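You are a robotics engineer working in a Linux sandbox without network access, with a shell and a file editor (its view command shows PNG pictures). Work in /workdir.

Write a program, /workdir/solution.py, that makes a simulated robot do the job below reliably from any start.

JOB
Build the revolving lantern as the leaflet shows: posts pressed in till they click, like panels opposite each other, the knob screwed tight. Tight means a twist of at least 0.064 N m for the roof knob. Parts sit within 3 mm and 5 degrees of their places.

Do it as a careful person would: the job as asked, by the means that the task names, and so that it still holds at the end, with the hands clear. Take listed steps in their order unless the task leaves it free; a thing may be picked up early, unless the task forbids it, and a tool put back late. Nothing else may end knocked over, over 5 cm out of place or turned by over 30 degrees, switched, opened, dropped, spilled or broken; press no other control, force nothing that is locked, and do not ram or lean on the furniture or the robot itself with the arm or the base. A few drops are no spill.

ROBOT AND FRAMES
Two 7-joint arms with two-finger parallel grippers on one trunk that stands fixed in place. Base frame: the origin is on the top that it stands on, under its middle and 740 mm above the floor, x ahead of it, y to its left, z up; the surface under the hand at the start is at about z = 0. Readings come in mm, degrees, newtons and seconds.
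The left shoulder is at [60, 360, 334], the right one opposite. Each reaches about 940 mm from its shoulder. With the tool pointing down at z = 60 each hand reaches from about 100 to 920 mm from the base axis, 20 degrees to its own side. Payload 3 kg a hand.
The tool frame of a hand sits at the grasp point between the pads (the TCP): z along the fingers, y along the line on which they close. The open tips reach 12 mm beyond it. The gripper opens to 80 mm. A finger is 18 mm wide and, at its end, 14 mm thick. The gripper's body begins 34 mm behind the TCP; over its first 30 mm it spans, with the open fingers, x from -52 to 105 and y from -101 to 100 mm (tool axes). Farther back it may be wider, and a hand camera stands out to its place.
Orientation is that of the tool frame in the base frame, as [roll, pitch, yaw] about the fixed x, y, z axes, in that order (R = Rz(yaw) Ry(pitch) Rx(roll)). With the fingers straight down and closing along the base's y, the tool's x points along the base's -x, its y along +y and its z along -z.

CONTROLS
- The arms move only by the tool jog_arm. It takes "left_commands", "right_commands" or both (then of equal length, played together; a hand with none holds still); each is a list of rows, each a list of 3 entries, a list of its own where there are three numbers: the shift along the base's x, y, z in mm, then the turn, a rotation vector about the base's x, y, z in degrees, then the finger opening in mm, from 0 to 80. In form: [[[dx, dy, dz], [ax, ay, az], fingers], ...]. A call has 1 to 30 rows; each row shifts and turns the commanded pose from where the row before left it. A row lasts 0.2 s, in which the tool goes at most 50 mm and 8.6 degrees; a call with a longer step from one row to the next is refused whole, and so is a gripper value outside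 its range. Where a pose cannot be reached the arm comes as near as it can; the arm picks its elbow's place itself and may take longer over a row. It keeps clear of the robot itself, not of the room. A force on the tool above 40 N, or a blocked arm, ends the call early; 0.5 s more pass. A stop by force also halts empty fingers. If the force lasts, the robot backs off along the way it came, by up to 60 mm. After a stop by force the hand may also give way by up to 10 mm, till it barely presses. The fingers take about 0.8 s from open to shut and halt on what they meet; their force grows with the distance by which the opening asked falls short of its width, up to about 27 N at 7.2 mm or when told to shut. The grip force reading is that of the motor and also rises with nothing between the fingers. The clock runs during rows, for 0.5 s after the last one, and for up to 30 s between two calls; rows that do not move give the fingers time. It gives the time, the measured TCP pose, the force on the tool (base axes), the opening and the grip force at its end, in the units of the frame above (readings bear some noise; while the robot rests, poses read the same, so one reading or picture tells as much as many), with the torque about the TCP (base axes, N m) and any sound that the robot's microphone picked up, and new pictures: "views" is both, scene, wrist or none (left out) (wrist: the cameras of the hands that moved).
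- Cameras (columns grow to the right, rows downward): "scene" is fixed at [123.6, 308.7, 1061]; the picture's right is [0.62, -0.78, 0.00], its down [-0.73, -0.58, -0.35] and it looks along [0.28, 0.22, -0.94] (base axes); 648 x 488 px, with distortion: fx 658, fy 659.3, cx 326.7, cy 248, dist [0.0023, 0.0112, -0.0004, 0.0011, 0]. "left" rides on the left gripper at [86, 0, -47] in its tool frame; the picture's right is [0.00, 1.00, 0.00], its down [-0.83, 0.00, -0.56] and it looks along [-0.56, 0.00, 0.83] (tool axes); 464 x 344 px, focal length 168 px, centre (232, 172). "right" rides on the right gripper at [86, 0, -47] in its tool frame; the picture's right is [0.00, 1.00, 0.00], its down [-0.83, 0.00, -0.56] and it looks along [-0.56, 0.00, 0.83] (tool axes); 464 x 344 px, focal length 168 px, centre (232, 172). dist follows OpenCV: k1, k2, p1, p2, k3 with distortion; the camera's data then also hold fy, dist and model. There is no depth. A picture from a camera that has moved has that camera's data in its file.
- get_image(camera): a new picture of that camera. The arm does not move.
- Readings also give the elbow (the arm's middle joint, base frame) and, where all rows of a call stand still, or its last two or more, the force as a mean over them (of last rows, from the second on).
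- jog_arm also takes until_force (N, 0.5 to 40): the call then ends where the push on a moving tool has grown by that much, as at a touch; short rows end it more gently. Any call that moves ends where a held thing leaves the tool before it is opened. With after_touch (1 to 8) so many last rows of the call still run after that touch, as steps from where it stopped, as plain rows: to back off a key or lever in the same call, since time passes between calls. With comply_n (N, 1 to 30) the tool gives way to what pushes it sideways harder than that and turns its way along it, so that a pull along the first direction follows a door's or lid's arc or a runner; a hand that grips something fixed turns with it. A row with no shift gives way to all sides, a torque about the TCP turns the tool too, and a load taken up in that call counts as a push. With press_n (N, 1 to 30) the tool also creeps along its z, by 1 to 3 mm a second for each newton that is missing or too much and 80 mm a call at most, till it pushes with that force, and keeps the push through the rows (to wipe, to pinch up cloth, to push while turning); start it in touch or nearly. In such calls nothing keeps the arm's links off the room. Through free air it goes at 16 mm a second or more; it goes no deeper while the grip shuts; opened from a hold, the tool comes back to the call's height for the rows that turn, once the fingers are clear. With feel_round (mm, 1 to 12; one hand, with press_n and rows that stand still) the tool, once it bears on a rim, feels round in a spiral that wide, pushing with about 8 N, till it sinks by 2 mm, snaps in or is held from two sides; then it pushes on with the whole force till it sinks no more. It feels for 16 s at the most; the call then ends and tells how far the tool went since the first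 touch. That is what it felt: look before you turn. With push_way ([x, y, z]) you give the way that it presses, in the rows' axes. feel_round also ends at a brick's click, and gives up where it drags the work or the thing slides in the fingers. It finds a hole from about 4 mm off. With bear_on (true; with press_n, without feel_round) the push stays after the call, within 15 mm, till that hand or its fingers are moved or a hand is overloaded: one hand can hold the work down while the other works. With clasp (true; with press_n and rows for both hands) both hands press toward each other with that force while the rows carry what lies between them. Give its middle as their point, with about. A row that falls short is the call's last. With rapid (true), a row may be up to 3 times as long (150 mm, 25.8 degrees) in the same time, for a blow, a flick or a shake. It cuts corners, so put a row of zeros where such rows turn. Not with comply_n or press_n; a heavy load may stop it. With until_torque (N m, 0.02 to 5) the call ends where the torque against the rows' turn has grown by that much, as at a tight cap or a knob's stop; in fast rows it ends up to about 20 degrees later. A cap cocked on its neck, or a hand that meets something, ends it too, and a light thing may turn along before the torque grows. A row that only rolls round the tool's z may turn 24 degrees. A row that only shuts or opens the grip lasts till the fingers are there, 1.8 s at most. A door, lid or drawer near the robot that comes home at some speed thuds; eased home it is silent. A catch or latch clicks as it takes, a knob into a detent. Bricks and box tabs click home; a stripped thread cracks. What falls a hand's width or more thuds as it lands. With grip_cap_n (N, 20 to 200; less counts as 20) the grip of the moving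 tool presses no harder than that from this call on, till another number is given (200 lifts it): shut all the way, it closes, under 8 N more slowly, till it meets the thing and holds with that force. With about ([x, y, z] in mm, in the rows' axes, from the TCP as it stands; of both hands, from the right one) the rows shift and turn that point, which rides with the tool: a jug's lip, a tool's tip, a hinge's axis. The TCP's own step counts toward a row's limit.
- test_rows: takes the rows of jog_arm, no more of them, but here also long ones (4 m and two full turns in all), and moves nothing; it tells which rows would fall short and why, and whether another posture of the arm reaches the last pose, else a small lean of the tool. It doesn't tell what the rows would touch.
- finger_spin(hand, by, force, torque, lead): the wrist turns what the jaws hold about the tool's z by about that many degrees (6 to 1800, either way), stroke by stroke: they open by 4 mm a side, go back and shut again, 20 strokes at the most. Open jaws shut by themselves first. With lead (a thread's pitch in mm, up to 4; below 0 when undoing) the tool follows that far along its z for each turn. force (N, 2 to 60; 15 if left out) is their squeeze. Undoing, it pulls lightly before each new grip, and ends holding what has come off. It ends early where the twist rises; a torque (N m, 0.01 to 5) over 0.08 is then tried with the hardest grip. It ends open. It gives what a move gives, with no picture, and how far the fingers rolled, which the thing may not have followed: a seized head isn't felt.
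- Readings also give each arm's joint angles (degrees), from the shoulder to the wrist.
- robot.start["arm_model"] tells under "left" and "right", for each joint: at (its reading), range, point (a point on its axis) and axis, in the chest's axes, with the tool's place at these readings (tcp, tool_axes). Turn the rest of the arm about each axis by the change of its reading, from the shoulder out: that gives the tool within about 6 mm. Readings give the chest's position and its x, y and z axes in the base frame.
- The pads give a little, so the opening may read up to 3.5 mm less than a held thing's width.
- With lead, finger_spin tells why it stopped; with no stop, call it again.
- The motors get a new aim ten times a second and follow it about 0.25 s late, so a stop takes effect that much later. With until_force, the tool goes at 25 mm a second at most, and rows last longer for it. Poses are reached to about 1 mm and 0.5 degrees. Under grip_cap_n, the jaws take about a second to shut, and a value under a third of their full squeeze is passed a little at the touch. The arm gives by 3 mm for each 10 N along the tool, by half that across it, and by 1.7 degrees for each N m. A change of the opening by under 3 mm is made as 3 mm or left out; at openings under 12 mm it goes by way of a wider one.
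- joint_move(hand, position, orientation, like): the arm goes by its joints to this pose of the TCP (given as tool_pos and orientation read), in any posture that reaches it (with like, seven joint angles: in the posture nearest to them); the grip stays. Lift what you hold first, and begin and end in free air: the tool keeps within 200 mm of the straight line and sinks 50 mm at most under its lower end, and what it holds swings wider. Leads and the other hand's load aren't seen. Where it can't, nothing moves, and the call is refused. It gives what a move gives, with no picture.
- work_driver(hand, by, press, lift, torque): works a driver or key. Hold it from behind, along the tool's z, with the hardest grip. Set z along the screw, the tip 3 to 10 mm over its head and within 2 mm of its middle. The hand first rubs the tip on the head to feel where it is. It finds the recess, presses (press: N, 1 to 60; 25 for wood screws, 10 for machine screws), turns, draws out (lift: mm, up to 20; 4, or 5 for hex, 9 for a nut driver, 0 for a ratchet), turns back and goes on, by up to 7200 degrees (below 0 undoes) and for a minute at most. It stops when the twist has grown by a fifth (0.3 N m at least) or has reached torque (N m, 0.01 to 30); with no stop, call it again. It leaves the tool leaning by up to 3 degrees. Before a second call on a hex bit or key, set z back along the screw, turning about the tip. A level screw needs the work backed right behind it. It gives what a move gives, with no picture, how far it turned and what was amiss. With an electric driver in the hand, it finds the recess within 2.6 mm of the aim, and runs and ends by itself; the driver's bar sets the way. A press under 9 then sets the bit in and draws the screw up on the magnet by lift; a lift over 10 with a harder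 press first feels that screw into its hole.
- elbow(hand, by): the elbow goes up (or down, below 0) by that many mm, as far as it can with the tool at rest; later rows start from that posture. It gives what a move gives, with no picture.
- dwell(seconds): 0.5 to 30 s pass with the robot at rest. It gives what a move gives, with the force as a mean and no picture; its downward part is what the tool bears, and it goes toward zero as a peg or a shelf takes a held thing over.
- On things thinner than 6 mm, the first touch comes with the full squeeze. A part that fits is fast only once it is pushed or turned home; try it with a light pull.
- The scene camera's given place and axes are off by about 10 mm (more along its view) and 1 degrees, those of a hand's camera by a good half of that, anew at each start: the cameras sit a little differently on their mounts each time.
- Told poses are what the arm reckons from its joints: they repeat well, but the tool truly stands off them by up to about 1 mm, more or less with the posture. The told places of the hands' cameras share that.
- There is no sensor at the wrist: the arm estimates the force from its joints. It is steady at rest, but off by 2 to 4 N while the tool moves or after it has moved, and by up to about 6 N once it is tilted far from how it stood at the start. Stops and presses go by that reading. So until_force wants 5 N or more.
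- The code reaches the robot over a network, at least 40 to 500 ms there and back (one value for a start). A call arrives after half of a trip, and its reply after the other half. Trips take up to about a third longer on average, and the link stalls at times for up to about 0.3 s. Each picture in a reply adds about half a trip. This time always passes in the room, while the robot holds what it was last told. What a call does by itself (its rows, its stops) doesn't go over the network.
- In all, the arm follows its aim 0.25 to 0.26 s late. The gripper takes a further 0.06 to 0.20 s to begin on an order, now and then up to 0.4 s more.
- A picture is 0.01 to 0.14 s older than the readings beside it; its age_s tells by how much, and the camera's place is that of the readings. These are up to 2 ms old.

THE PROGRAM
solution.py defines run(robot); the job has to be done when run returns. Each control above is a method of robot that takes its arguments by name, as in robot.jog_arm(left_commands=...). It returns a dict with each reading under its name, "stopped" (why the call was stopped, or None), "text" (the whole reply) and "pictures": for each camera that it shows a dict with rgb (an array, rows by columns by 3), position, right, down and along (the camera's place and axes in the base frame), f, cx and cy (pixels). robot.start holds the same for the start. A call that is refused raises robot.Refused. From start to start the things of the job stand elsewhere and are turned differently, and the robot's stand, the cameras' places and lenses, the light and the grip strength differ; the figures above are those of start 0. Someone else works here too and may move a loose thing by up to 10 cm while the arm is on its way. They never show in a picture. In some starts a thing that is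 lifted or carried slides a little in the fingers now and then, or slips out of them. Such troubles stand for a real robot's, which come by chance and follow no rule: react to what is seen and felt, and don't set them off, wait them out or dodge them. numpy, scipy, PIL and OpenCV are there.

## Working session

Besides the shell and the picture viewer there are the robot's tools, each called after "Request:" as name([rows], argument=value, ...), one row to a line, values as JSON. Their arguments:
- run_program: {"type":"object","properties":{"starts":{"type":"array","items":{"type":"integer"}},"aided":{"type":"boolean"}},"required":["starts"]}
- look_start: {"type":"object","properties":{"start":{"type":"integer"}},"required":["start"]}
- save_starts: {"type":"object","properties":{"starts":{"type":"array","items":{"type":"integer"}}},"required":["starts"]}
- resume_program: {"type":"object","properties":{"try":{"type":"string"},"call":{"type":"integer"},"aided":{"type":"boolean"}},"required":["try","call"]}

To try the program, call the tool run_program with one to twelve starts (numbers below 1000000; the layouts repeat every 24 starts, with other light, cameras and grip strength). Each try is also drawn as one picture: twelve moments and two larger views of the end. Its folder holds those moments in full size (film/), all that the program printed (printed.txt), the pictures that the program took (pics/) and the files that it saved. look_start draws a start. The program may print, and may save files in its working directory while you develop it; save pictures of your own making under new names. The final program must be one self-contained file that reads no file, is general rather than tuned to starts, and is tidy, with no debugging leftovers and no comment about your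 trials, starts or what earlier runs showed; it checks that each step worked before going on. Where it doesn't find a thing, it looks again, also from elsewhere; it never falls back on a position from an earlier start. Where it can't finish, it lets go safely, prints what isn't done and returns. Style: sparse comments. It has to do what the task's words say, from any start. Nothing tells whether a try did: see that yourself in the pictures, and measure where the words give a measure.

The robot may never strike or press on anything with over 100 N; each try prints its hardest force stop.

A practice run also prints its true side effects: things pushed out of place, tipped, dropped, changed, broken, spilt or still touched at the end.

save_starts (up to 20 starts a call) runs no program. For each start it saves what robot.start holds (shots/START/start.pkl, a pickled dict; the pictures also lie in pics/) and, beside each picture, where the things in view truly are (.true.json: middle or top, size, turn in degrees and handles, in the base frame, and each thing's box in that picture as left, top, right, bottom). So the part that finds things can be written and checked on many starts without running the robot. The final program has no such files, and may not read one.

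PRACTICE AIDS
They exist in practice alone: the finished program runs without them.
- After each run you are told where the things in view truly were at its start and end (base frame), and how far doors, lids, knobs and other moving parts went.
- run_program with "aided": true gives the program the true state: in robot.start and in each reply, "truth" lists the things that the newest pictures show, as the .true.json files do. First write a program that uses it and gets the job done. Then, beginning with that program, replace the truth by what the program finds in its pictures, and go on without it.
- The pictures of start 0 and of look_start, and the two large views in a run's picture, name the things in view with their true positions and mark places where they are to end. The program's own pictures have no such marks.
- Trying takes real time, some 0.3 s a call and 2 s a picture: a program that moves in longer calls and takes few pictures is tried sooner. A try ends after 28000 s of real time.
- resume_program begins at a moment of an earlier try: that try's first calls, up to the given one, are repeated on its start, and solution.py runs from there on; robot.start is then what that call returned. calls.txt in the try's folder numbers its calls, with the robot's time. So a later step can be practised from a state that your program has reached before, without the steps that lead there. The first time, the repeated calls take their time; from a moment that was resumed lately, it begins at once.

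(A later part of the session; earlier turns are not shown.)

```bash
cd /workdir && cat src/f_find.py src/g_look.py
```

```text
# ---------------------------------------------------------------- finding things by their colours

WOOD, CRIMSON, JADE, PALE, GOLD, WALNUT, YELLOW, PAINT = range(8)


def ramp(values, zero, one):
    return np.clip((values - zero) / (one - zero), 0, 1)


def tints(view):
    """How well each pixel has each colour, judged against the table's wood."""
    log = np.log(cv2.GaussianBlur(view.rgb, (3, 3), 0.6) + 8)
    features = np.dstack([log[..., 0] - log[..., 1], log[..., 1] - log[..., 2], log.mean(2)])
    wood = np.array([0.16, 0.31, 4.9])
    for width in (1.5, 1.0, 1.0, 0.7):
        weight = np.exp(-0.5 * (((features - wood) / (0.06 * width, 0.08 * width, 0.3 * width)) ** 2).sum(2)) + 1e-12
        wood = np.tensordot(weight, features, 2) / weight.sum()
    red, warm, light = np.moveaxis(features - wood, 2, 0)
    crimson = ramp(red - 0.6 * np.maximum(warm, 0), 0.1, 0.24)
    yellow = ramp(warm - red, 0.3, 0.5)
    return np.dstack([ramp(np.hypot(red, warm), 0.11, 0.06) * ramp(light, -0.5, -0.35), crimson, ramp(red, -0.25, -0.42),
                      ramp(warm, -0.08, -0.16) * ramp(np.abs(red + 0.13), 0.16, 0.1) * ramp(light, -0.35, -0.05),
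                      ramp(warm - np.abs(red - 0.08), 0.05, 0.2), ramp(np.hypot(red - 0.07, warm + 0.07), 0.17, 0.1) * ramp(light, -0.25, -0.42),
                      yellow, np.maximum(crimson, yellow)]).astype(np.float32)


def circle(radius, z, count=12):
    return np.array([turn((0, 0, 360 * k / count)) @ (radius, 0, z) for k in range(count)])


def square(half, z):
    return np.array([turn((0, 0, yaw)) @ (half, t * half, z) for yaw in range(0, 360, 90) for t in (-0.7, -0.25, 0.25, 0.7)])


def lattice(xs, ys, zs):
    return np.array(list(itertools.product(xs, ys, zs)), float)


CONTENTS = {"rack": [("post", flat(x, 0, 6), None) for x in RACK_PITCH * np.arange(-1, 3)] + [("spindle", flat(-2 * RACK_PITCH, 0, 4), None)],
            "stand": [("panel", flat(0, y, 5), "red" if y < 0 else "yellow") for y in PANEL_PITCH * np.arange(-1.5, 2)]}
LYING = pose((0, 0, 13), turn((0, 92, 0))) @ flat(z=-12)

# Points of a resting thing with the colour they should show (or should not, where the weight is below 0).
MARKS = {
    "base": [(square(61, 22), CRIMSON, 1), (square(24, 22), CRIMSON, 1), (square(82, 11), CRIMSON, -1.2)],
    "frame": [(square(61, 11), CRIMSON, 1), (square(47, 11), CRIMSON, 1), (square(24, 3), CRIMSON, -1.5), (square(78, 5), CRIMSON, -1)],
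    "roof": [(square(58, 18), JADE, 1), (square(30, 30), JADE, 1), (square(78, 15), JADE, -1.2)],
    "drum": [(circle(15, 53), CRIMSON, 1), (circle(36, 52), CRIMSON, -1), (circle(27, 30), PALE, 0.3), (circle(44, 0), WOOD, 0.7)],
    "lamp": [(circle(12, 22), PALE, 1), (circle(29, 12), PALE, -1), (circle(32, 0), WOOD, 1)],
    "knob": [(circle(5, 13, 6), YELLOW, 1), (circle(30, 13), GOLD, -1), (circle(30, 0), WOOD, 0.5)],
    "rack": [(lattice([-104, -68, -22, 22, 68, 104], [-14, 14], [19]), WALNUT, 1), (lattice([-124, 124], [-12, 12], [0]), WOOD, 0.3)],
    "stand": [(lattice([-30, 30], [-70, -40, 0, 40, 70], [22]), WALNUT, 0.1), (lattice([-35, 0, 35], [-74, 74], [118]), PAINT, -0.7)],
    "post": [(lattice([0], [0], [35, 65, 95, 115]), GOLD, 0.38), (lattice([0], [-20, 20], [115]), GOLD, -0.13)],
    "spindle": [(lattice([0], [0], [28, 35, 86]), GOLD, 0.3), (lattice([0], [0], [121, 131]), GOLD, -0.2)],
    "panel": [(lattice([-42, 0, 42], [0], [101]), PAINT, 0.25), (lattice([-42, 42], [0], [10, 55]), PAINT, 0.15),
              (lattice([-60, 60], [0], [105]), PAINT, -0.18)],
    "red": [(lattice([-42, 42], [0], [99]), CRIMSON, 0.2)],
    "yellow": [(lattice([-42, 42], [0], [99]), YELLOW, 0.2)]}
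YAWS = {"base": 90, "frame": 90, "roof": 90, "rack": 360, "stand": 360}


def robot_shape(shoulders):
    shape = Shape()
    shape.cone(52, 0, 52, 600, count=0)
    for shoulder in shoulders:
        shape.cone(82, 0, 74, 420, count=0, at=shoulder[:2])
    return shape


class Survey:
    """Several views of the table, in which what is known already is covered up."""

    def __init__(self, views, known=(), load=None):
        self.views, self.tints, self.known = views, [tints(view) for view in views], []
        self.ends, self.open = [], []
        for view in views:
            rows, columns = np.mgrid[1:view.rgb.shape[0] + 2:3, 1:view.rgb.shape[1] + 2:3]
            rays = lift((np.dstack([columns, rows]) - view.centre) / view.focal, 1) @ view.camera[:3, :3].T
            eye = view.camera[:3, 3]
            self.ends.append((eye + rays * eye[2] / np.maximum(-rays[..., 2:], 0.1)).reshape(-1, 3))
            hidden = view.fingers.hides(view.tool, eye, self.ends[-1], 3)
            if load:
                hidden |= load.thing.shape.hides(view.tool @ load.held, eye, self.ends[-1], 3)
            self.open.append(~hidden.reshape(rows.shape))
        for shape, frame in known:
            self.cover(shape, frame)

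    def cover(self, shape, frame):
        self.known.append((shape, frame))
        for view, ends, clear in zip(self.views, self.ends, self.open):
            clear &= ~shape.hides(frame, view.camera[:3, 3], ends, 3).reshape(clear.shape)

    def read(self, points, colours):
        """For each view, how well the points show the colours, and whether they can be seen at all."""
        for view, tint, clear in zip(self.views, self.tints, self.open):
            pixels = view.project(points)
            column, row = np.moveaxis(np.clip(pixels + 0.5, 0, np.array(tint.shape[1::-1]) - 1).astype(int), -1, 0)
            seen = view.inside(pixels, 1) & clear[row // 3, column // 3]
            yield tint[row, column, colours] * seen, seen

    def shown(self, points, colours):
        values, seen = zip(*self.read(points, colours))
        return np.sum(values, 0) / (np.sum(seen, 0) + 0.25)

    def spot(self, marks, yaws, region, count=3):
        """The likeliest few frames for a thing with these marks, each with its score."""
        points = np.vstack([points for points, _, _ in marks])
        colours, weights = np.array([(colour, weight / len(points)) for points, colour, weight in marks for _ in points]).T
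        colours, weights = colours.astype(int), weights / weights[weights > 0].sum()
        core, colour, _ = marks[0]
        reach = np.linalg.norm(core[:, :2], axis=1).min()
        near = np.zeros(region.shape, np.float32)
        near[region] = self.shown(lift(GRID[region], core[0, 2]), colour)
        stride = 1 if reach < 20 and len(yaws) == 1 else 2
        places = lift(GRID[::stride, ::stride][(region & (cv2.dilate(near, disc(reach)) > 0.45))[::stride, ::stride]], 0)
        if not len(places):
            return []
        scores, turned = np.full(len(places), -1.0), np.zeros(len(places))
        for yaw in yaws:
            marked = points @ turn((0, 0, yaw)).T
            likely = np.flatnonzero(self.shown(places[:, None] + marked[:len(core):3], colour).mean(1) > 0.3)
            score = self.shown(places[likely, None] + marked, colours) @ weights
            better = score > scores[likely]
            scores[likely[better]], turned[likely[better]] = score[better], yaw
        found = []
        while len(found) < count and scores.max() > 0.2:
            k = scores.argmax()
            found.append((scores[k], flat(*places[k], turned[k])))
            scores[np.linalg.norm(places - places[k], axis=1) < 18] = -1
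        return found

    def locate(self, kind, region, contents=(), least=0.0):
        """The frame of the best match for that kind of thing, with the things it holds, or None."""
        marks = [(apply(thing.slot, points), colour, weight) for thing in contents
                 for points, colour, weight in MARKS[thing.kind] + MARKS.get(thing.colour, [])] + MARKS[kind]
        parts = [(SHAPES[kind], np.eye(4))] + [(thing.shape, thing.slot) for thing in contents]
        results, candidates = [], self.spot(marks, range(0, YAWS.get(kind, 1), 6), region)
        for score, frame in candidates:
            if score < max(0.42, candidates[0][0] - 0.15):
                break
            views = [view for view in self.views if view.inside(view.project(frame[:3, 3]), 8)]
            others = [(shape, where) for shape, where in self.known if apart(where, frame) < 300 or not where[:3, 3].any()]
            if kind == "knob":
                rests = [(frame @ flat(yaw=yaw) @ LYING, (0, 0, 12)) for yaw in range(0, 360, 30)] + [(frame, (0, 0, 0))]
            else:
                rests = [(frame, (0, 0, 0))]
            for rest, pivot in rests:
                share, fitted = refine_group(parts, rest, views, others, pivot)
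                results += [(score + share, fitted, score, share)] * (share >= least)
        self.last = sorted([r[2:] for r in results], key=sum)[::-1]
        return max(results, key=lambda entry: entry[0])[1] if results else None

    def yellowness(self, panel, others):
        points, total = apply(panel, lattice(range(-42, 43, 12), [0], [80, 92, 104])), []
        for view, tint in zip(self.views, self.tints):
            pixels = view.project(points)
            seen = view.inside(pixels) & ~np.any([shape.hides(frame, view.camera[:3, 3], points, 2) for shape, frame in others], 0)
            total += list(view.sample(pixels[None], tint[..., YELLOW] - tint[..., CRIMSON])[0, seen])
        return np.mean(total) if total else 0.0

    def wooden(self, points):
        return np.max([value for value, _ in self.read(points, WOOD)], 0) > 0.6

    def table(self):
        bare = cv2.morphologyEx(self.wooden(lift(GRID, 0)).astype(np.uint8), cv2.MORPH_OPEN, disc(8))
        _, labels, stats, _ = cv2.connectedComponentsWithStats(cv2.dilate(bare, disc(16)))
        table = np.zeros_like(bare)
        if bare.any():
            main = (labels == 1 + stats[1:, cv2.CC_STAT_AREA].argmax()) & (bare > 0)
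            cv2.fillConvexPoly(table, cv2.convexHull(np.argwhere(main)[:, ::-1].astype(np.int32)), 1)
        return table

    def clutter(self, table):
        """How high the things on the table that are not covered up can be; a leaflet slopes back from its foot."""
        floor = lift(GRID, 0)
        bare = cv2.morphologyEx(self.wooden(floor).astype(np.uint8), cv2.MORPH_OPEN, disc(8)) > 0
        seen = np.any([seen for _, seen in self.read(floor, WOOD)], 0)
        kit = cv2.dilate(height_map(self.known), disc(28)) > 0
        taken = cv2.morphologyEx((seen & ~bare & ~kit) * cv2.erode(table, disc(16)), cv2.MORPH_OPEN, disc(8)) > 0
        levels = np.arange(10, 280, 10)
        clear = np.array([self.wooden(lift(GRID[taken], z)) for z in levels])
        heights = np.zeros(taken.shape, np.float32)
        heights[taken] = np.where(clear.any(0), levels[clear.argmax(0)], levels[-1])
        heights = cv2.dilate(heights, disc(4)) * taken
        leaflet = cv2.blur((self.shown(floor, PALE) - 0.3) * taken, (15, 15)) > 0
        depth = np.cumsum(taken, 0)
        depth -= np.maximum.accumulate(depth * ~taken, 0)
        return np.where(leaflet, np.minimum(heights, 1.9 * CELL * depth), heights).astype(np.float32)


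# ---------------------------------------------------------------- looking around

# Hand, bearing and distance from its shoulder of the looks over the table; those after the fifth are spares.
OVERLOOKS = (("right", 45, 430), ("right", 72, 560), ("left", -38, 420), ("left", 15, 400), ("left", 62, 400),
             ("left", 35, 520), ("left", -10, 540), ("left", -60, 540), ("left", -75, 380), ("right", 20, 430))


class Finder(Handler):
    def overlook(self, hand, bearing, radius):
        arm = self.arms[HANDS.index(hand)]
        self.use(arm)
        arm.opening = 0.0
        self.travel(arm, self.polar(arm, bearing, radius, 310, -28), 310, look=True)
        return arm.view()

    def look_at(self, arm, target, sides, distances, tilt):
        """Views of the target from about those sides and distances, as far as the arm gets there."""
        space, views = self.space(*[self.load.thing] if self.load else []), []
        options = list(itertools.product((0, -20, 20, -40, 40), (0, -12, -24, 12, -36), distances))
        for side in sides:
            tools = []
            for offset, tip, distance in options:
                axes = downward(arm.bearing(target)[0] + arm.sense * (side + offset), tip)
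                tools.append(pose(target - axes @ (distance * MOUNT_AXES[:, 2] + MOUNT), axes))
            price = self.rate(arm, tools, arm.opening, space, 300)[0][0]
            price += np.abs(np.subtract(options, (0, tilt, distances[0]))) @ (1 / 40, 1 / 30, 1 / 50)
            for k in np.argsort(price)[:25]:
                height = max(240, min(arm.tool[2, 3], 300))
                if price[k] < 20 and arm.reaches(arm.route(arm.tool, tools[k], height) + [moved(tools[k], 100 * UP)]):
                    self.travel(arm, tools[k], height, look=True)
                    views.append(arm.view())
                    break
        return views

    def calibrate(self, arm):
        """Finds how the hand camera sits on its mount, from three close looks at the base, and gives those."""
        base = self.base
        self.use(arm)
        for _ in range(3):
            arm.opening = 80.0
            views = self.look_at(arm, apply(base.frame, (0, 0, BASE_TOP)), (-80, 30, 140), (165, 200, 240), -6)
            others = self.around(base.place, base)

            def layout(x):
                frame = swayed(base.frame, np.array([x[6], x[7], 0, 0, 0, x[8]]))
                return [(view, view.told @ nudge(x[:6]), base.shape, frame, others) for view in views]

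            x, share, _ = fit(layout, (8, 8, 8, 1, 1, 1, 8, 8, 4), (20, 14, 10, 6, 4, 2, 2))
            self.note("lens", arm.hand, x, share, entries=layout(x))
            if share > 0.7 and len(views) > 1:
                arm.lens, base.frame = x[:6], layout(x)[0][3]
                return views
            self.find(base, 0)
        raise Failed("the %s camera could not be set by the base" % arm.hand)

    def take_stock(self, views):
        """Finds all parts and the room between them; false if one is missing."""
        survey, things = Survey(views, [self.body]), []
        table = survey.table()
        for kind in ("base", "frame", "roof", "rack", "stand", "drum", "lamp", "knob"):
            thing = Thing(kind)
            contents = [Thing(part, None, colour, thing, slot) for part, slot, colour in CONTENTS.get(kind, [])]
            thing.frame = survey.locate(kind, table > 0, contents)
            self.note("stock", kind, np.round(survey.last[:2], 2).tolist())
            if thing.frame is None:
                return False
            for part in contents:
                part.frame = thing.frame @ part.slot
            if kind == "stand":
                contents.sort(key=lambda panel: survey.yellowness(panel.frame, [(t.shape, t.frame) for t in contents if t is not panel]))
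                for panel, colour in zip(contents, ("red", "red", "yellow", "yellow")):
                    panel.colour = colour
            for part in [thing] + contents:
                survey.cover(part.shape, part.frame)
                things.append(part)
        self.things, self.base, self.table, self.clutter = things, things[0], table > 0, survey.clutter(table)
        return True

    def survey(self):
        for arm in self.arms:
            arm.opening = 0.0
            arm.go(moved(arm.tool, max(360 - arm.tool[2, 3], 1) * UP))
        self.active, views = self.arms[0], []
        for spot in OVERLOOKS:
            views.append(self.overlook(*spot))
            if len(views) >= 5 and self.take_stock(views):
                break
        else:
            raise Failed("not all parts of the kit are to be seen")
        for arm in sorted(self.arms, key=lambda arm: arm is not self.active):
            self.calibrate(arm)
        for view in views:
            view.camera = view.told @ nudge(self.arms[HANDS.index(view.hand)].lens)
        base = self.base.frame
        self.note("survey", entries=[(v, v.camera, self.base.shape, self.base.frame, []) for v in views])
        self.take_stock(views)
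        self.base.frame = base

    def search(self, thing, views, region, least):
        """Sets the thing's frame if the views show it in the region."""
        holder = thing.holder
        sought = holder or thing
        contents = [t for t in self.things if holder and t.holder is holder and t is not thing]
        unknown = [thing, sought, *contents] + [t for t in self.things if thing is self.base and t.seat is not None]
        if self.load:
            unknown.append(self.load.thing)
        survey = Survey(views, self.around(thing.place, *unknown, radius=2000), self.load)
        frame = survey.locate(sought.kind, region, contents, 0.3 if holder else least)
        self.note("search", sought.kind, np.round(survey.last[:3], 2).tolist(), None if frame is None else frame[:3, 3])
        if holder:
            if frame is not None and (contents or apart(frame, holder.frame) < 20):
                half = flat(yaw=180 * (abs(wrap(yaw_of(frame) - yaw_of(holder.frame))) > 90))
                holder.frame = frame @ half if apart(frame, holder.frame) < 20 else frame
                for part in contents:
                    part.frame = holder.frame @ part.slot
            share, frame = self.refit(thing, views, frame=holder.frame @ thing.slot)
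            frame = frame if share > least else None
        if frame is None:
            return False
        if thing is self.base:
            self.place_lantern(frame @ flat(yaw=90 * round(wrap(yaw_of(thing.frame) - yaw_of(frame)) / 90)))
        else:
            thing.frame = frame
        return True

    def search_near(self, thing, least):
        target, views = thing.place * (1, 1, 0) + 20 * UP, []
        for arm in [self.load.arm] if self.load else sorted(self.arms, key=lambda arm: arm is not self.active):
            if len(views) < 2:
                self.use(arm)
                arm.opening = arm.opening if self.load else 80.0
                views += self.look_at(arm, target, (-70, 30, 130), (330, 370) if self.load else (235, 280, 330), -18)
        near = np.linalg.norm(GRID - target[:2], axis=2) < 220
        return bool(views) and self.search(thing, views, self.table & near, least)

    def find(self, thing, least=0.55):
        """Looks for a thing that has got away: round its last place, and then all over the table."""
        if self.search_near(thing, least):
            return
        if not self.load:
            views = [self.overlook(*spot) for spot in OVERLOOKS[:5]]
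            if self.search(thing, views, self.table, 0.0) and self.search_near(thing, least):
                return
        raise Failed("the %s is not to be found" % thing.kind)
```

```bash
cd /workdir && cat src/g_handle.py
```

```text
# ---------------------------------------------------------------- handling

class Load:
    """A thing in the fingers, with its frame in the tool's."""

    def __init__(self, arm, thing, held, slant):
        self.arm, self.thing, self.gap = arm, thing, arm.gap
        self.held = self.origin = held
        self.source, self.slant = thing.frame, slant

    @property
    def frame(self):
        return self.arm.tool @ self.held


class Blocked(Failed):
    pass


class Lost(Failed):
    def __init__(self, thing, how):
        super().__init__("the %s %s" % (thing.kind, how))
        self.thing = thing


# Grasp points in the part's frame (the surest first), its width there, the opening to come with, the hand's tilts,
# and the yaws at which the part looks alike.
ROUND, SQUARE = np.arange(0, 360, 10), np.arange(0, 360, 90)
GRIPS = {"lamp": ([(0, 0, 21), (0, 0, 21)], 36, 52, (0, -12, 12, -18, -25, -34, -42, -47), ROUND),
         "spindle": ([(0, 0, 76), (0, 0, 102.5)], 6, 26, (0, -12, 12, -24, -34, -44), ROUND),
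         "drum": ([(0, 0, 39)], 56, 76, (0, -12, 12), ROUND),
         "post": ([(0, 0, 108), (0, 0, 114)], 18, 36, (0, -10, 10, -20, -35), SQUARE),
         "panel": ([(0, 0, 91), (0, 0, 101)], 3, 18, (0, -10, 10, -20), (0, 180)),
         "frame": ([(0, 54, 12.3)], 28, 48, (0, -10, 10, -20, -32), SQUARE),
         "roof": ([(0, 0, 55.5)], 22, 42, (0, -10, 10, -20), SQUARE),
         "knob": ([(0, 0, 13)], 26, 44, (0,), ROUND)}


def tip_depth(tilt):
    return 12 * np.cos(np.radians(tilt)) + 9 * abs(np.sin(np.radians(tilt)))


def grasps(kind):
    """Tool poses in the part's frame, each with its price."""
    points, _, _, tilts, _ = GRIPS[kind]
    yaws = {"frame": (0, 180), "roof": (0, 15, -15, 30, -30)}.get(kind, (0,))
    for (rank, point), tilt, yaw in itertools.product(enumerate(points), tilts, yaws):
        shift = np.zeros(3)
        if kind in ("lamp", "frame", "roof") or (kind == "spindle" and rank):
            shift[[0, 2]] = -(10 - 9 * rank if kind == "lamp" else 6) * np.sin(np.radians(tilt)), tip_depth(tilt) - 12
        yield pose(point + turn((0, 0, yaw)) @ shift, downward(yaw, tilt)), 3 * rank + abs(tilt) / 12 + abs(wrap(yaw, 180)) / 30


def raised(tool, rise, slant):
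    """The pose `rise` further up a way that starts straight and then leans by `slant`."""
    return moved(tool, rise * UP + np.clip(rise - 18, 0, 90) * slant)


class Handler:
    def __init__(self, robot):
        self.robot = robot
        self.arms = [Arm(robot, hand) for hand in HANDS]
        self.things, self.base, self.active, self.load = [], None, None, None
        self.clutter = np.zeros(GRID.shape[:2], np.float32)
        self.shunned, self.hindered = [], []
        self.body = (robot_shape([arm.shoulder for arm in self.arms]), np.eye(4))

    def note(self, *words, **data):
        pass

    def space(self, *without):
        return Space(height_map([(t.shape, t.frame) for t in self.things if t not in without]), self.clutter)

    def around(self, position, *without, radius=260):
        return [self.body] + [(t.shape, t.frame) for t in self.things
                              if t not in without and np.linalg.norm(t.place[:2] - position[:2]) < radius]

    def polar(self, arm, bearing, radius, z, tilt=0.0):
        return pose(arm.shoulder * (1, 1, 0) + turn((0, 0, bearing)) @ (radius, 0, z), downward(bearing, tilt))

    def travel(self, arm, goal, height=260.0, look=False):
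        route = self.way(arm, goal, height)
        if route is None:
            arm.go(moved(arm.tool, max(height - arm.tool[2, 3], 1) * UP))
            above = moved(goal, max(height - goal[2, 3], 0) * UP)
            self.note("JOINT MOVE", arm.refusal, arm=arm)
            arm.swing(above)
        else:
            arm.go(*route[:-1] if len(route) > 1 and route[-1][2, 3] < route[-2][2, 3] - 1 else route)
        self.check_load()
        arm.raise_elbow()
        self.settle(arm, goal, look)

    def way(self, arm, goal, height, start=()):
        """A route through `start` to the goal that the arm can follow, with a detour if need be."""
        here = start[-1] if start else arm.tool
        for detour in (0, 90, 180):
            side = moved(here, (detour, 0, max(min(height, 260) - here[2, 3], 0)))
            route = [moved(side, (-detour, 0, 0))] * (detour > 0) + [side] * (detour > 0)
            route += arm.route(side if detour else here, goal, height)
            if arm.reaches(list(start) + route):
                return route
        return None

    def settle(self, arm, goal, look=False, **options):
        for _ in range(3):
            arm.go(goal, step=35, rest=1, look=look, **options)
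            self.check_load()
            if apart(arm.tool, goal) < 3 and not arm.reading["stopped"]:
                return
            if arm.reading["stopped"]:
                break
        self.note("short", arm=arm)
        raise Blocked("the %s hand could not get to %s" % (arm.hand, goal[:3, 3].round()))

    def park(self, arm):
        self.travel(arm, self.polar(arm, 155 if arm.hand == "left" else -60, 480, 360, -30), 360)

    def use(self, arm):
        if self.active not in (None, arm):
            self.park(self.active)
        self.active = arm

    def rate(self, arm, tools, gap, space, top, carried=None):
        """The prices of coming down to the tool poses from the height `top`, a row for each way, and the ways' slants."""
        tools = np.array(tools)
        own, cost = arm.strain(tools), np.full(len(tools), 80.0)
        if (own < 20).any():
            cost[own < 20] = space.cost(arm, tools[own < 20], gap)
        bearing, radius = self.arms[0].bearing(tools[:, :3, 3])
        prices, slants = np.full((4, len(tools)), 99.0), np.zeros((4, len(tools), 3))
        for row, side in enumerate((None, 0, 65, -65)):
            which = np.flatnonzero((cost < 50) & (side is None or (radius < 290) & (carried is not None)))
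            if not len(which):
                break
            if row:
                angle = np.radians(bearing + side)
                slants[row] = 0.9 * np.column_stack([np.cos(angle), np.sin(angle), 0 * angle])
            rises = (18, 45, 75, 108, 200) if row else (45, 100, 200)
            way = np.array([raised(tools[k], np.clip(top - tools[k, 2, 3], 0, rise), slants[row, k])
                            for rise in rises for k in which])
            strain = np.maximum(own[which], arm.strain(way).reshape(len(rises), -1).max(0))
            passing = space.cost(arm, way, gap, carried).reshape(len(rises), -1).max(0) + 0.8 if row else 0
            prices[row, which] = strain + 60 * (strain >= 20) + np.maximum(cost[which], passing) + 0.8 * (row > 0)
        return prices, slants

    def pick(self, options, test):
        """What `test` gives for the cheapest option (price, arm, tool, slant, ...) that passes it."""
        def mark(arm, tool, slant):
            return np.concatenate([[arm.shoulder[1]], 1.6 * tool[:3, :3].ravel(), tool[:3, 3] / 60, slant])

        options = [option for option in options if option[0] < 56]
        marks = np.reshape([mark(*option[1:4]) for option in options], (-1, 16))
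        prices = np.array([option[0] for option in options])
        for entry in self.shunned:
            prices += 15 * np.exp(-0.5 * ((marks - mark(*entry)) ** 2).sum(1))
        for _ in range(min(len(options), 90)):
            k = prices.argmin()
            result = test(*options[k][1:])
            self.note("==" if result else "  no", options[k][1].hand, float(options[k][0]), "tilt %.0f yaw %.0f" % (180 - lean_of(options[k][2]), yaw_of(options[k][2])),
                      options[k][3][:2], "" if result else options[k][1].refusal[22:])
            if result:
                return result
            prices += 3 * np.exp(-((marks - marks[k]) ** 2).sum(1))
            prices[k] = np.inf
        return None

    def refit(self, thing, views, shift=3.0, reaches=(6, 4, 2, 2), frame=None):
        """The share of the thing's edges that the views show near where it was, and its frame there."""
        frame = thing.frame if frame is None else frame
        x, share, layout = refine(thing.kind, frame, views, self.around(frame[:3, 3], thing), shift, reaches)
        self.note("refit", thing.kind, x, share, entries=layout(x))
        return share, layout(x)[0][3]

    def refit_leaning(self, thing, views):
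        """Like refit, for the spindle or the drum in its place, which may have tipped to the wall of the lamp's hole."""
        upright = self.base.frame @ thing.seat
        others = self.around(thing.place, thing, *[t for t in self.things if t.kind == "spindle"])

        def layout(x):
            frame = swayed(upright, x, (0, 0, 29 - thing.seat[2, 3]))
            return [(view, view.camera, thing.shape, frame, others) for view in views]

        starts = [np.zeros(6)] + [np.append(np.zeros(3), turn((0, 0, yaw)) @ (3.5, 0, 0)) for yaw in range(0, 360, 30)]
        x, share, _ = max((fit(layout, (0.5, 0.5, 0.5, 3, 3, 0.1), (3, 2, 2), start) for start in starts), key=lambda entry: entry[1])
        self.note("leaning", thing.kind, x, share, entries=layout(x))
        return share, layout(x)[0][3]

    def refit_lantern(self, views, shift=2.0, reaches=(5, 3, 2, 2)):
        held = [self.load.thing] if self.load else []
        parts = [self.base] + [t for t in self.things if t.seat is not None and t not in held
                               and t.kind in ("post", "panel", "frame", "roof")]
        others = self.around(self.base.place, *parts, *held) + [(t.shape, self.load.frame) for t in held]
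        hiders = [others + [(t.shape, t.frame) for t in parts if t is not part] for part in parts]

        def layout(x):
            frame = swayed(self.base.frame, x)
            return [(view, view.camera, part.shape, frame if part is self.base else frame @ part.seat, hider)
                    for view in views for part, hider in zip(parts, hiders)]

        x, share, doubt = fit(layout, (shift, shift, 0.5, 0.05, 0.05, shift), reaches)
        self.note("lantern", x, share, entries=layout(x))
        return share, swayed(self.base.frame, x)

    def place_lantern(self, frame):
        self.base.frame = flat(*frame[:3, 3], yaw_of(frame))
        for part in self.things:
            if part.seat is not None:
                part.frame = self.base.frame @ part.seat

    def refit_held(self, load, view):
        """Measures how the thing lies in the fingers, where it may have slid."""
        thing, panel = load.thing, load.thing.kind == "panel"
        others = self.around(view.tool[:3, 3], thing)
        spin = 2.0 if thing.kind == "roof" else 0.4
        swing = 0.3 if thing.kind in SLIM else 0.8
        down = -view.tool[2, :3] * (1, 0, 1)

        def attempt(slide, pitch, give):
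            origin = nudge([*(slide * down), 0, pitch, 0]) @ load.origin
            spread = (0.2, 0.3, give, swing, 0.2, spin) if panel else (0.7 * give, 0.3, 0.7 * give, swing, give, spin)
            x, share, level = fit(lambda x: [(view, view.camera, thing.shape, view.tool @ nudge(x) @ origin, others)],
                                  spread, (4, 3, 2, 2))
            held = nudge(x) @ origin
            if panel:
                level = 0.012 * support(held, 1) + share
            return share + level, share, held

        def support(held, end):
            return np.interp(view.project(apply(view.tool @ held, ends[end]))[1], *supports[end])

        if panel:
            ends, supports = panel_ends(view, load.origin)
        worth, share, held = attempt(0, 0, 1)
        best = max((attempt(slide, pitch, 2) for slide in (0, 3, 6, 10, 14, 18, -4) for pitch in ((0,) if panel else (0, -5, 5))),
                   key=lambda entry: entry[0])
        self.note("held", thing.kind, share, worth, best[0], entries=[(view, view.camera, thing.shape, view.tool @ held, others)])
        if best[0] > worth + 0.17 and best[1] > FAIR[thing.kind] - 0.12:
            _, share, held = best
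            self.note("SLID", (held @ inverse(load.origin))[:3, 3], turn_of(held @ inverse(load.origin)))
            load.origin = held
        if panel:
            pitch = max(np.arange(-9, 9, 0.2), key=lambda p: support(nudge([0, 0, 0, 0, p, 0]) @ held, 0) - 0.5 * abs(p))
            held = nudge([0, 0, 0, 0, np.sign(pitch) * max(abs(pitch) - 0.3, 0), 0]) @ held
            self.note("  pitch", pitch)
        if share > FAIR[thing.kind] - 0.15:
            load.held = held
        self.check(load)

    def plan(self, thing, seats):
        """Ways to take the thing, each with the ways to bring it to one of the frames `seats`."""
        _, width, opening, _, alike = GRIPS[thing.kind]
        space, plans = self.space(thing), []
        for arm, (grasp, price) in itertools.product(self.arms, grasps(thing.kind)):
            holds = [flat(yaw=yaw) @ grasp for yaw in alike]
            top = 170 + grasp[2, 3]
            carried = apply(inverse(grasp), thing.shape.outline(np.array([500.0, 0, 0]))[::3, :3])
            take, slants = self.rate(arm, [thing.frame @ hold for hold in holds], opening, space, top, carried)
            if take.min() > 56:
                continue
            give = self.rate(arm, [seat @ hold for seat in seats for hold in holds], width + 12, space, top)[0][0]
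            goals = [seats[j // len(holds)] @ holds[j % len(holds)] for j in np.argsort(give)[:6] if give[j] < 56]
            price += give.min() + 0.2 * (arm is not self.active) + 15 * self.hindered.count((arm, thing))
            plans += [(price + take[row, i], arm, thing.frame @ holds[i], slants[row, i], top, goals)
                      for row, i in np.argwhere(take < 56)]
        return plans

    def feasible(self, arm, grasp, slant, top, goals):
        """Asks the robot whether it reaches all the way down to the grasp and on to one of the goals."""
        self.use(arm)
        way = [raised(grasp, rise, slant) for rise in (max(top - grasp[2, 3], 130), 108, 55, 18)]
        there = self.way(arm, way[0], 200)
        if there and arm.reaches(there + way[1:] + [grasp] + way[::-1]):
            for goal in goals:
                if self.way(arm, goal, top, there):
                    return arm, grasp, slant, top, goal
        return None

    def choose(self, thing, seats):
        plan = self.pick(self.plan(thing, seats), self.feasible)
        if plan is None:
            raise Failed("no way to bring the %s to its place" % thing.kind)
        return plan

    def seize(self, arm, thing, grasp, slant, top, opening=None):
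        """Comes down on the thing with some looks at it and grips it."""
        arm.opening = float(opening or GRIPS[thing.kind][2])
        views, planned, hold = [], thing.frame, inverse(thing.frame) @ grasp
        above = raised(grasp, max(top - grasp[2, 3], 130), slant)
        for side in (70, -70) * (thing.kind in SLIM):
            aside = moved(above, side * above[:3, 1])
            if not views and arm.strain([aside])[0] < 10 and self.way(arm, aside, 200):
                self.travel(arm, aside, 200, look=True)
                views.append(arm.view())
        self.travel(arm, above, 200)
        try:
            for rise, reaches in ((108, (8, 5, 3, 2)), (55, (5, 3, 2, 2))):
                self.settle(arm, raised(thing.frame @ hold, rise, slant), look=True, **({"until_force": 12} if rise < 100 else {}))
                views.append(arm.view())
                share, frame = self.refit(thing, views, reaches=reaches) if thing.seat is None else self.refit_leaning(thing, views)
                if share < FAIR[thing.kind] - 0.15 or apart(frame, planned) > 12:
                    raise Lost(thing, "is not where it was")
                thing.frame = frame
            grasp = thing.frame @ hold
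            arm.go(raised(grasp, 18, slant), grasp, step=9, rest=1, until_force=9)
            self.note("down", (inverse(grasp) @ arm.tool)[:3, 3], arm=arm)
            if apart(arm.tool, grasp) > 4.5:
                raise Blocked("the %s hand was stopped over the %s" % (arm.hand, thing.kind))
        except Failed as trouble:
            if isinstance(trouble, Blocked):
                self.shunned.append((arm, grasp, slant))
            self.withdraw(arm, thing.frame @ hold, slant)
            raise Lost(thing, "could not be reached: %s" % trouble)
        held = inverse(arm.tool) @ thing.frame
        arm.grip(GRIPS[thing.kind][1] - 5 if thing.kind == "drum" else 0)
        self.note("shut", arm=arm)
        held[1, 3] -= apply(held, hold[:3, 3])[1]
        self.load = Load(arm, thing, held, slant)
        return self.load

    def withdraw(self, arm, grasp, slant):
        rises = [rise for rise in (18, 108, 170) if rise > arm.tool[2, 3] - grasp[2, 3]]
        arm.go(arm.tool, *[raised(grasp, rise, slant) for rise in rises], step=30)

    def take(self, arm, thing, grasp, slant, top, opening=None):
        """Grips the thing and lifts the hand to the height `top`."""
        load, grasp = self.seize(arm, thing, grasp, slant, top, opening), arm.tool
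        try:
            self.check_load()
            arm.go(raised(grasp, 18, slant), raised(grasp, 26, slant), step=6)
            self.check_load()
            arm.go(raised(grasp, 108, slant), raised(grasp, max(top - grasp[2, 3], 109), slant), step=30)
            self.check_load()
        except Lost:
            arm.opening = float(GRIPS[thing.kind][2])
            self.withdraw(arm, grasp, slant)
            raise
        return load

    def check_load(self):
        load = self.load
        if load and load.arm.gap < max(1.2, min(load.gap - 2.5, 0.7 * load.gap, GRIPS[load.thing.kind][1] - 4) if load.thing.kind != "drum" else load.gap - 1.5):
            self.load = None
            self.note("LOST", load.thing.kind, arm=load.arm)
            load.thing.frame = flat(*load.frame[:2, 3])
            raise Lost(load.thing, "is not in the fingers")

    def release(self, rise=60.0):
        load, self.load = self.load, None
        arm, load.thing.frame = load.arm, load.frame
        arm.grip(load.gap + 14)
        arm.go(moved(arm.tool, rise * UP), step=15, look=True)

    def put_back(self, load):
        """Sets the held thing down where it was taken from."""
        arm, goal = load.arm, load.source @ inverse(load.held)
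        arm.go(moved(arm.tool, max(250 - arm.tool[2, 3], 1) * UP), step=15)
        self.travel(arm, raised(goal, 130, load.slant), max(goal[2, 3] + 170, 250))
        arm.go(raised(goal, 108, load.slant), raised(goal, 18, load.slant), moved(goal, -UP), step=8, until_force=7)
        self.load, load.thing.frame = None, load.frame
        arm.grip(load.gap + 14)
        self.withdraw(arm, goal, load.slant)
```

```bash
cd /workdir && cat src/h_build.py dev/dlib.py dev/e9.py
```

```text
# ---------------------------------------------------------------- building

# Height over its seat from which a part can strike, how far short of the seat it counts as in, and the push to send it home.
FITS = {"lamp": (8, 4, 8), "spindle": (16, 6, 0), "drum": (67, 6, 0), "post": (13, 6, 0), "panel": (110, 18, 6),
        "frame": (14, 3, 10), "roof": (10, 3, 10), "knob": (11, 12, 0)}


class Builder(Finder):
    def loose(self, kind, colour=None):
        return [t for t in self.things if t.kind == kind and t.seat is None and colour in (None, t.colour)]

    def fitted(self, kind):
        return [t for t in self.things if t.kind == kind and t.seat is not None]

    def clearance(self, *without):
        """For each cell of the table, the distance to the nearest thing or edge."""
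        heights = height_map([(t.shape, t.frame) for t in self.things if t not in without])
        free = (np.maximum(heights, self.clutter) < 4) & self.table & (GRID[..., 0] > 70)
        for arm in self.arms:
            free &= arm.bearing(GRID)[1] > 100
        return cv2.distanceTransform(free.astype(np.uint8), cv2.DIST_L2, 5) * CELL

    def aim(self, load):
        view = load.arm.view()
        self.refit_held(load, view)
        share, frame = self.refit_lantern([view])
        if share < 0.65:
            share, frame = max((share, frame), self.refit_lantern([view], 8.0, (16, 10, 6, 3, 2)), key=lambda entry: entry[0])
        if share < 0.55:
            start = load.arm.tool
            load.arm.go(moved(start, max(260 - start[2, 3], 1) * UP), step=15)
            self.find(self.base)
            raise Blocked("the lantern has moved")
        self.place_lantern(frame)

    def lower(self, load, seat, offset):
        """Brings the held part down on its seat; gives how far above it the part has stopped."""
        arm, entry = load.arm, FITS[load.thing.kind][0]

        def goal(height):
            return moved(self.base.frame @ seat, height * UP + offset) @ inverse(load.held)

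        self.aim(load)
        for look, height in enumerate((entry + 14, entry + 6, entry + 8, entry + 8, entry + 8)):
            self.settle(arm, goal(height), look=True, until_force=10)
            self.aim(load)
            off = inverse(moved(self.base.frame @ seat, height * UP + offset)) @ load.frame
            self.note("off", off[:3, 3], turn_of(off))
            if look and np.linalg.norm(off[:2, 3]) < 1.8 and np.linalg.norm(turn_of(off)) < 1.5:
                break
        arm.go(goal(entry + 3), goal(-6), step=5, until_force=7)
        self.note("in", load.frame[2, 3], arm=arm)
        self.check_load()
        return load.frame[2, 3] - seat[2, 3]

    def press(self, arm, force):
        """Pushes down with that force and eases off again."""
        arm.jog(arm.rest_rows(8), press_n=force, push_way=[0, 0, -1])
        self.note("press", self.load.frame[2, 3], arm=arm)
        heard = arm.heard
        arm.go(moved(arm.tool, 0.36 * force * UP), step=4, rest=1)
        self.note("eased", self.load.frame[2, 3], arm=arm)
        return heard or arm.heard

    def insert(self, load, seat):
        arm, kind = load.arm, load.thing.kind
        entry, within, push = FITS[kind]
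        for attempt, offset in enumerate(((0, 0), (0, 0), (2, 0), (-2, 0), (0, 1.5), (0, -1.5), (4, 0), (-4, 0))):
            offset = unit(arm.tool[:3, :2].T * (1, 1, 0)).T @ offset
            if kind == "drum" and attempt:
                offset = offset / 2 + self.spindle_tip(arm) - apply(self.base.frame @ seat, (0, 0, 66)) * (1, 1, 0)
            left = self.lower(load, seat, offset)
            clicked = arm.heard
            if left < within:
                break
            self.note("MISS", kind, left)
            arm.go(moved(arm.tool, (max(entry - left, 0) + 18) * UP), step=6, look=True)
            self.check_load()
        else:
            raise Failed("the %s does not go into its place" % kind)
        if push:
            self.press(arm, push)
        if kind == "post":
            for force in (16, 24, 30):
                if clicked:
                    break
                clicked = self.press(arm, force)
            self.note("clicked", clicked)

    def spindle_tip(self, arm):
        """Moves the drum out of the camera's way to see where the spindle points."""
        start = arm.tool
        arm.go(moved(start, -55 * start[:3, 0] * (1, 1, 0)), step=20, rest=1, look=True)
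        self.check_load()
        frame = self.refit_leaning(self.fitted("spindle")[0], [arm.view()])[1]
        arm.go(start, step=20, rest=1, look=True)
        return apply(frame, (0, 0, 104)) * (1, 1, 0)

    def deliver(self, load, seats, top):
        """Carries the held part to the best of the seats and puts it in; gives the seat's number and the part's frame there."""
        arm, kind = load.arm, load.thing.kind
        turned = [(index, seat @ flat(yaw=yaw)) for index, seat in enumerate(seats) for yaw in GRIPS[kind][4]]

        def test(arm, tool, slant, index, seat):
            return self.way(arm, moved(tool, -4 * UP), top) and (tool, index, seat)

        for _ in range(4):
            tools = [self.base.frame @ seat @ inverse(load.held) for _, seat in turned]
            prices = self.rate(arm, tools, load.gap + 14, self.space(load.thing), top)[0][0]
            choice = self.pick([(price, arm, tool, np.zeros(3), *entry) for price, tool, entry in zip(prices, tools, turned)], test)
            if not choice:
                break
            tool, index, seat = choice
            try:
                self.travel(arm, moved(tool, (FITS[kind][0] + 55) * UP), top, look=True)
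                self.insert(load, seat)
                return index, seat
            except Blocked:
                self.shunned.append((arm, tool, np.zeros(3)))
                arm.go(moved(arm.tool, max(top - arm.tool[2, 3], 20) * UP), step=20)
        self.hindered.append((arm, load.thing))
        self.put_back(load)
        raise Lost(load.thing, "could not be brought to its place")

    def install(self, thing, seats):
        """Puts the thing on one of the seats, given in the base's frame, and tells on which."""
        for _ in range(8):
            try:
                if thing.kind == "knob":
                    self.stand_up(thing)
                arm, grasp, slant, top, _ = self.choose(thing, [self.base.frame @ seat for seat in seats])
                load = self.take(arm, thing, grasp, slant, top)
                index, seat = self.deliver(load, seats, top)
                break
            except Lost as lost:
                self.note("Lost:", lost)
                if thing.kind != "knob":
                    self.find(thing)
        else:
            raise Failed("the %s kept getting away" % thing.kind)
        if thing.kind == "knob":
            return self.screw(load, seat)
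        if thing.kind == "post" and not self.fitted("post"):
            self.make_room(load)
        self.release()
        self.truth(arm, thing.kind, "base", near=self.base.place)
        thing.seat = seat
        self.place_lantern(self.base.frame)
        view = arm.view()
        self.place_lantern(self.refit_lantern([view])[1])
        if thing.kind in ("spindle", "drum"):
            self.straighten(thing, view)
            return index
        share, frame = self.refit(thing, [view], 1.0)
        off = inverse(thing.frame) @ frame
        self.note("seat", thing.kind, share, off[:3, 3], turn_of(off))
        if thing.kind in ("lamp", "roof"):
            thing.seat = inverse(self.base.frame) @ frame
            self.place_lantern(self.base.frame)
        return index

    def straighten(self, thing, view):
        """Sets the spindle, or the drum with it, upright where it has tipped in the lamp's hole."""
        for _ in range(4):
            share, frame = self.refit_leaning(thing, [view])
            if lean_of(frame) < 2:
                return
            upright, thing.frame = thing.frame, frame
            arm, grasp, slant, top, _ = self.choose(thing, [upright])
            load = self.seize(arm, thing, grasp, slant, top)
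            arm.go(upright @ inverse(load.held), step=2, swing=1, rest=2)
            self.release()
            self.truth(arm, thing.kind, "base", near=self.base.place)
            view = arm.view()
            self.place_lantern(self.refit_lantern([view])[1])
        raise Failed("the %s does not stay upright" % thing.kind)

    def make_room(self, load):
        """Slides the lantern by its first post away from the left shoulder, where no hand could finish it."""
        arm, place = load.arm, self.base.place[:2]
        if self.arms[0].bearing(place)[1] > 335:
            return
        free = self.clearance(self.base, *[t for t in self.things if t.seat is not None], load.thing)
        tall = cv2.distanceTransform((self.clutter < 90).astype(np.uint8), cv2.DIST_L2, 5) * CELL
        spots = GRID[free > 106]
        way = place + np.linspace(0.25, 1, 8)[:, None, None] * (spots - place)
        spots = spots[free[cells(way)].min(0) > min(102, free[cells(place)] - 3)]
        if not len(spots):
            return
        worth = (np.minimum(self.arms[0].bearing(spots)[1], 390) - 0.25 * np.linalg.norm(spots - place, axis=1)
                 + np.minimum(tall[cells(spots)], 150))
        start = arm.tool
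        arm.go(moved(start, np.append(spots[worth.argmax()] - place, 0)), step=8, rest=1, until_force=16)
        self.note("dragged", spots[worth.argmax()], arm=arm)
        self.place_lantern(arm.tool @ inverse(start) @ self.base.frame)

    def screw(self, load, seat):
        arm = load.arm
        for by, torque in ((360, 0.04), (720, 0.04), (1080, 0.04), (1080, 0.04), (180, 0.075)):
            arm.call("finger_spin", hand=arm.hand, by=by, force=15, torque=torque, lead=1.5)
            self.note("spin", load.frame[2, 3], arm=arm)
            arm.opening = arm.gap
            arm.jog(arm.rest_rows(1), look=True)
            self.refit_lantern([arm.view()])
            self.truth(arm, "knob", "base", "roof", near=self.base.place)
        self.release()

    def turnings(self, thing):
        """Plans to take the lying knob and set it down in the open, upright if the hand can tip that far."""
        space, free = self.space(thing), self.clearance(thing)
        heading = np.degrees(np.arctan2(thing.frame[1, 2], thing.frame[0, 2]))
        ways = [(0, -40, 22), (0, -46, 22), (0, -34, 22), (180, 22, -40)]
        ways += [(yaw, tilt, tilt) for yaw in range(0, 360, 18) for tilt in (0, -24, -36, -46)]
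        plans = []
        for arm in self.arms:
            radius = arm.bearing(GRID)[1]
            worth = np.minimum(free, 150) - 0.3 * np.abs(radius - 480) - 0.5 * np.maximum(300 - self.arms[0].bearing(GRID)[1], 0)
            spot = GRID.reshape(-1, 2)[np.where(free > 50, worth, -1e4).argmax()]
            grasps = [pose((*apply(thing.frame, (0, 0, 12 if yaw % 180 < 30 or yaw % 180 > 150 else 17))[:2],
                            max(tip_depth(first) + 1, 0.9 * abs(first) - 22)), downward(heading + yaw, first))
                      for yaw, first, _ in ways]
            take, slants = self.rate(arm, grasps, 56, space, 190, np.zeros((0, 3)))
            for k in np.flatnonzero(take.min(0) < 40):
                yaw, first, second = ways[k]
                tools = [pose((*spot, 0), downward(facing, second)) for facing in range(0, 360, 30)]
                low = apply(tools[0] @ inverse(grasps[k]) @ thing.frame, thing.shape.edges[:, :3])[:, 2].min()
                tools = [moved(tool, UP * max(0.5 - low, tip_depth(second) + 0.5)) for tool in tools]
                give = self.rate(arm, tools, 44, space, 190)[0][0]
                extra = 12 + abs(wrap(yaw, 90)) / 6 + 2 * (abs(wrap(yaw, 180)) > 45) if first == second else 0.3 * abs(abs(first - second) - 62)
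                goals = [tools[j] for j in np.argsort(give)[:3] if give[j] < 56]
                plans += [(take[row, k] + give.min() + extra, arm, grasps[k], slants[row, k], 190, goals) for row in range(len(take))]
        return plans

    def stand_up(self, thing):
        self.find(thing)
        for _ in range(5):
            if lean_of(thing.frame) < 20:
                return
            plan = self.pick(self.turnings(thing), self.feasible)
            if plan is None:
                raise Failed("no way to stand the knob up")
            arm, grasp, slant, top, goal = plan
            opening = 44 + 12 * abs(grasp[:3, 1] @ thing.frame[:3, 2])
            self.note("== stand", 180 - lean_of(goal), goal[:3, 3])
            self.take(arm, thing, grasp, slant, top, opening)
            self.travel(arm, moved(goal, 25 * UP), top)
            arm.go(moved(goal, -UP), step=6, until_force=6)
            self.note("set", arm=arm)
            self.release()
            self.find(thing)
        raise Failed("the knob would not stand")

    def build(self):
        self.install(self.loose("lamp")[0], [flat(z=14)])
        self.install(self.loose("spindle")[0], [flat(*self.fitted("lamp")[0].seat[:2, 3], 20)])
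        self.install(self.loose("drum")[0], [flat(*self.fitted("lamp")[0].seat[:2, 3], 58)])
        seats = [flat(*corner, 9) for corner in CORNERS]
        for post in self.loose("post"):
            seats.pop(self.install(post, seats))
        self.truth(self.active, "drum", "base", near=self.base.place)
        self.straighten(self.fitted("drum")[0], self.active.view())
        sides = [flat(yaw=yaw) @ flat(0, SOCKET, BASE_TOP) for yaw in SQUARE]
        first, second = self.loose("panel", "red")
        index = self.install(first, sides)
        self.install(second, [sides[index - 2]])
        sides = [sides[index - 1], sides[index - 3]]
        for panel in self.loose("panel", "yellow"):
            sides.pop(self.install(panel, sides))
        self.install(self.loose("frame")[0], [flat(z=132)])
        self.install(self.loose("roof")[0], [flat(z=136)])
        self.install(self.loose("knob")[0], [self.fitted("roof")[0].seat @ flat(z=61)])
import pickle, traceback, time
np.set_printoptions(precision=2, suppress=True, linewidth=190)
NAMES={'lantern base':'base','round lamp':'lamp','brass spindle':'spindle','picture drum':'drum','top frame':'frame','lantern roof':'roof','grooved post':'post','roof knob':'knob','red lantern panel':'panel','yellow lantern panel':'panel'}
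class Logged:
    LOG=[]; VIEWS=[]; TEXT=[]
    def note(self,*words,arm=None,entries=None,**data):
        s=' '.join(('%.2f'%w if isinstance(w,float) else str(w)) for w in words)
        if arm is not None:
            r=arm.reading; extra=[l for l in r['text'].split('\n') if l.strip() and not l.startswith(('clock','left_','right_','chest','left joints','right joints','stops so'))]
            s+=' %s t%.0f %s F%s M%s gap %.1f/%.0f %s'%(arm.hand[0],r['clock'],arm.tool[:3,3].round(1),arm.force,r[arm.hand+'_moment'],arm.gap,r[arm.hand+'_grasp_force'],' | '.join(extra)[:260])
        if entries is not None:
            names={id(v):k for k,v in SHAPES.items()}; E=[]
            for e in entries:
                if not any(e[0] is v for v in self.VIEWS): self.VIEWS.append(e[0])
                E.append(([e[0] is v for v in self.VIEWS].index(True),e[1],names.get(id(e[2])),e[3],[(names.get(id(a)),b) for a,b in e[4]]))
            s='#%d '%len(self.LOG)+s; self.LOG.append(E)
        self.TEXT.append(s); open('notes.txt','a').write(s+'\n')
    def dump(self):
        V=[dict(v.__dict__,rgb=v.rgb.astype(np.uint8),fingers=None) for v in self.VIEWS]
        pickle.dump((V,self.LOG),open('log.pkl','wb'))
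    def truth(self,arm,*kinds,near=None):
        for t in arm.reading.get('truth',[]):
            if NAMES.get(t['name']) in kinds and (near is None or np.hypot(*(np.array(t['centre'][:2])-near[:2]))<110): self.note('    truth',t['name'],t['centre'],t['yaw'],t['tilt'],t['foot_top_z'])
    def check(self,load):
        h={'lamp':12,'spindle':52,'drum':29,'post':68.5,'panel':54,'frame':5.5,'roof':36,'knob':18}[load.thing.kind]; c=apply(load.frame,(0,0,h))
        for t in load.arm.reading.get('truth',[]):
            if NAMES.get(t['name'])==load.thing.kind and np.linalg.norm(c-t['centre'])<30: self.note('    err',load.thing.kind,((t['centre']-c)@load.arm.tool[:3,:3]).round(1),'tilt',t['tilt'],'%.1f'%lean_of(load.frame))
    def from_truth(self,tr):
        T=[]
        for t in tr:
            k=NAMES.get(t['name']); c=t['centre']
            if not k:
                if 'leaflet' in t['name']:
                    loc=apply(inverse(flat(c[0],c[1],0,t['yaw'])),lift(GRID,0)); m=(abs(loc[...,0])<210)&(abs(loc[...,1])<97)
                    self.clutter[m]=np.maximum(self.clutter[m],np.minimum((loc[...,1][m]+97)*1.9,265))
                elif 'hold' not in t['name']:
                    loc=apply(inverse(flat(c[0],c[1],0,t['yaw'])),lift(GRID,0)); m=(abs(loc[...,0])<t['size'][0]/2+2)&(abs(loc[...,1])<t['size'][1]/2+2)
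                    self.clutter[m]=np.maximum(self.clutter[m],t['foot_top_z'][1])
                continue
            F=flat(c[0],c[1],t['foot_top_z'][0],t['yaw'])
            if k=='knob': F=flat(c[0],c[1],13,t['yaw'])@pose((0,0,0),turn((0,90,0)))@pose((0,0,-18))
            T.append(Thing(k,F,t['name'].split()[0] if k=='panel' else None))
        P=sorted([t for t in T if t.kind=='post'],key=lambda t:t.place[0]); T.append(Thing('rack',flat(*P[1].place[:2],0,yaw_of(P[1].frame)+90)))
        P=[t for t in T if t.kind=='panel']; T.append(Thing('stand',flat(*np.mean([p.place[:2] for p in P],0),0,yaw_of(P[0].frame))))
        self.things=T; self.base=[t for t in T if t.kind=='base'][0]
        self.table=(GRID[...,1]<max(t.place[1] for t in T)+70)&(GRID[...,0]<700)
    def compare(self):
        for t in self.robot.start.get('truth',[]):
            k=NAMES.get(t['name']); C=[u for u in self.things if u.kind==k and (u.colour or '') in t['name']]
            if C:
                d=min(np.hypot(*(apply(u.frame,(0,0,18))-t['centre'])[:2]) for u in C)
                if d>4: self.note('    OFF',t['name'],'%.0f'%d)
        pickle.dump(self.robot.start.get('truth',[]),open('truth.pkl','wb'))
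class Dev(Logged,Builder): pass
def run(robot):
    d=Dev(robot)
    try: d.survey(); d.compare(); d.build()
    except Exception: d.note('EXC',traceback.format_exc()[-600:])
    d.dump()
```

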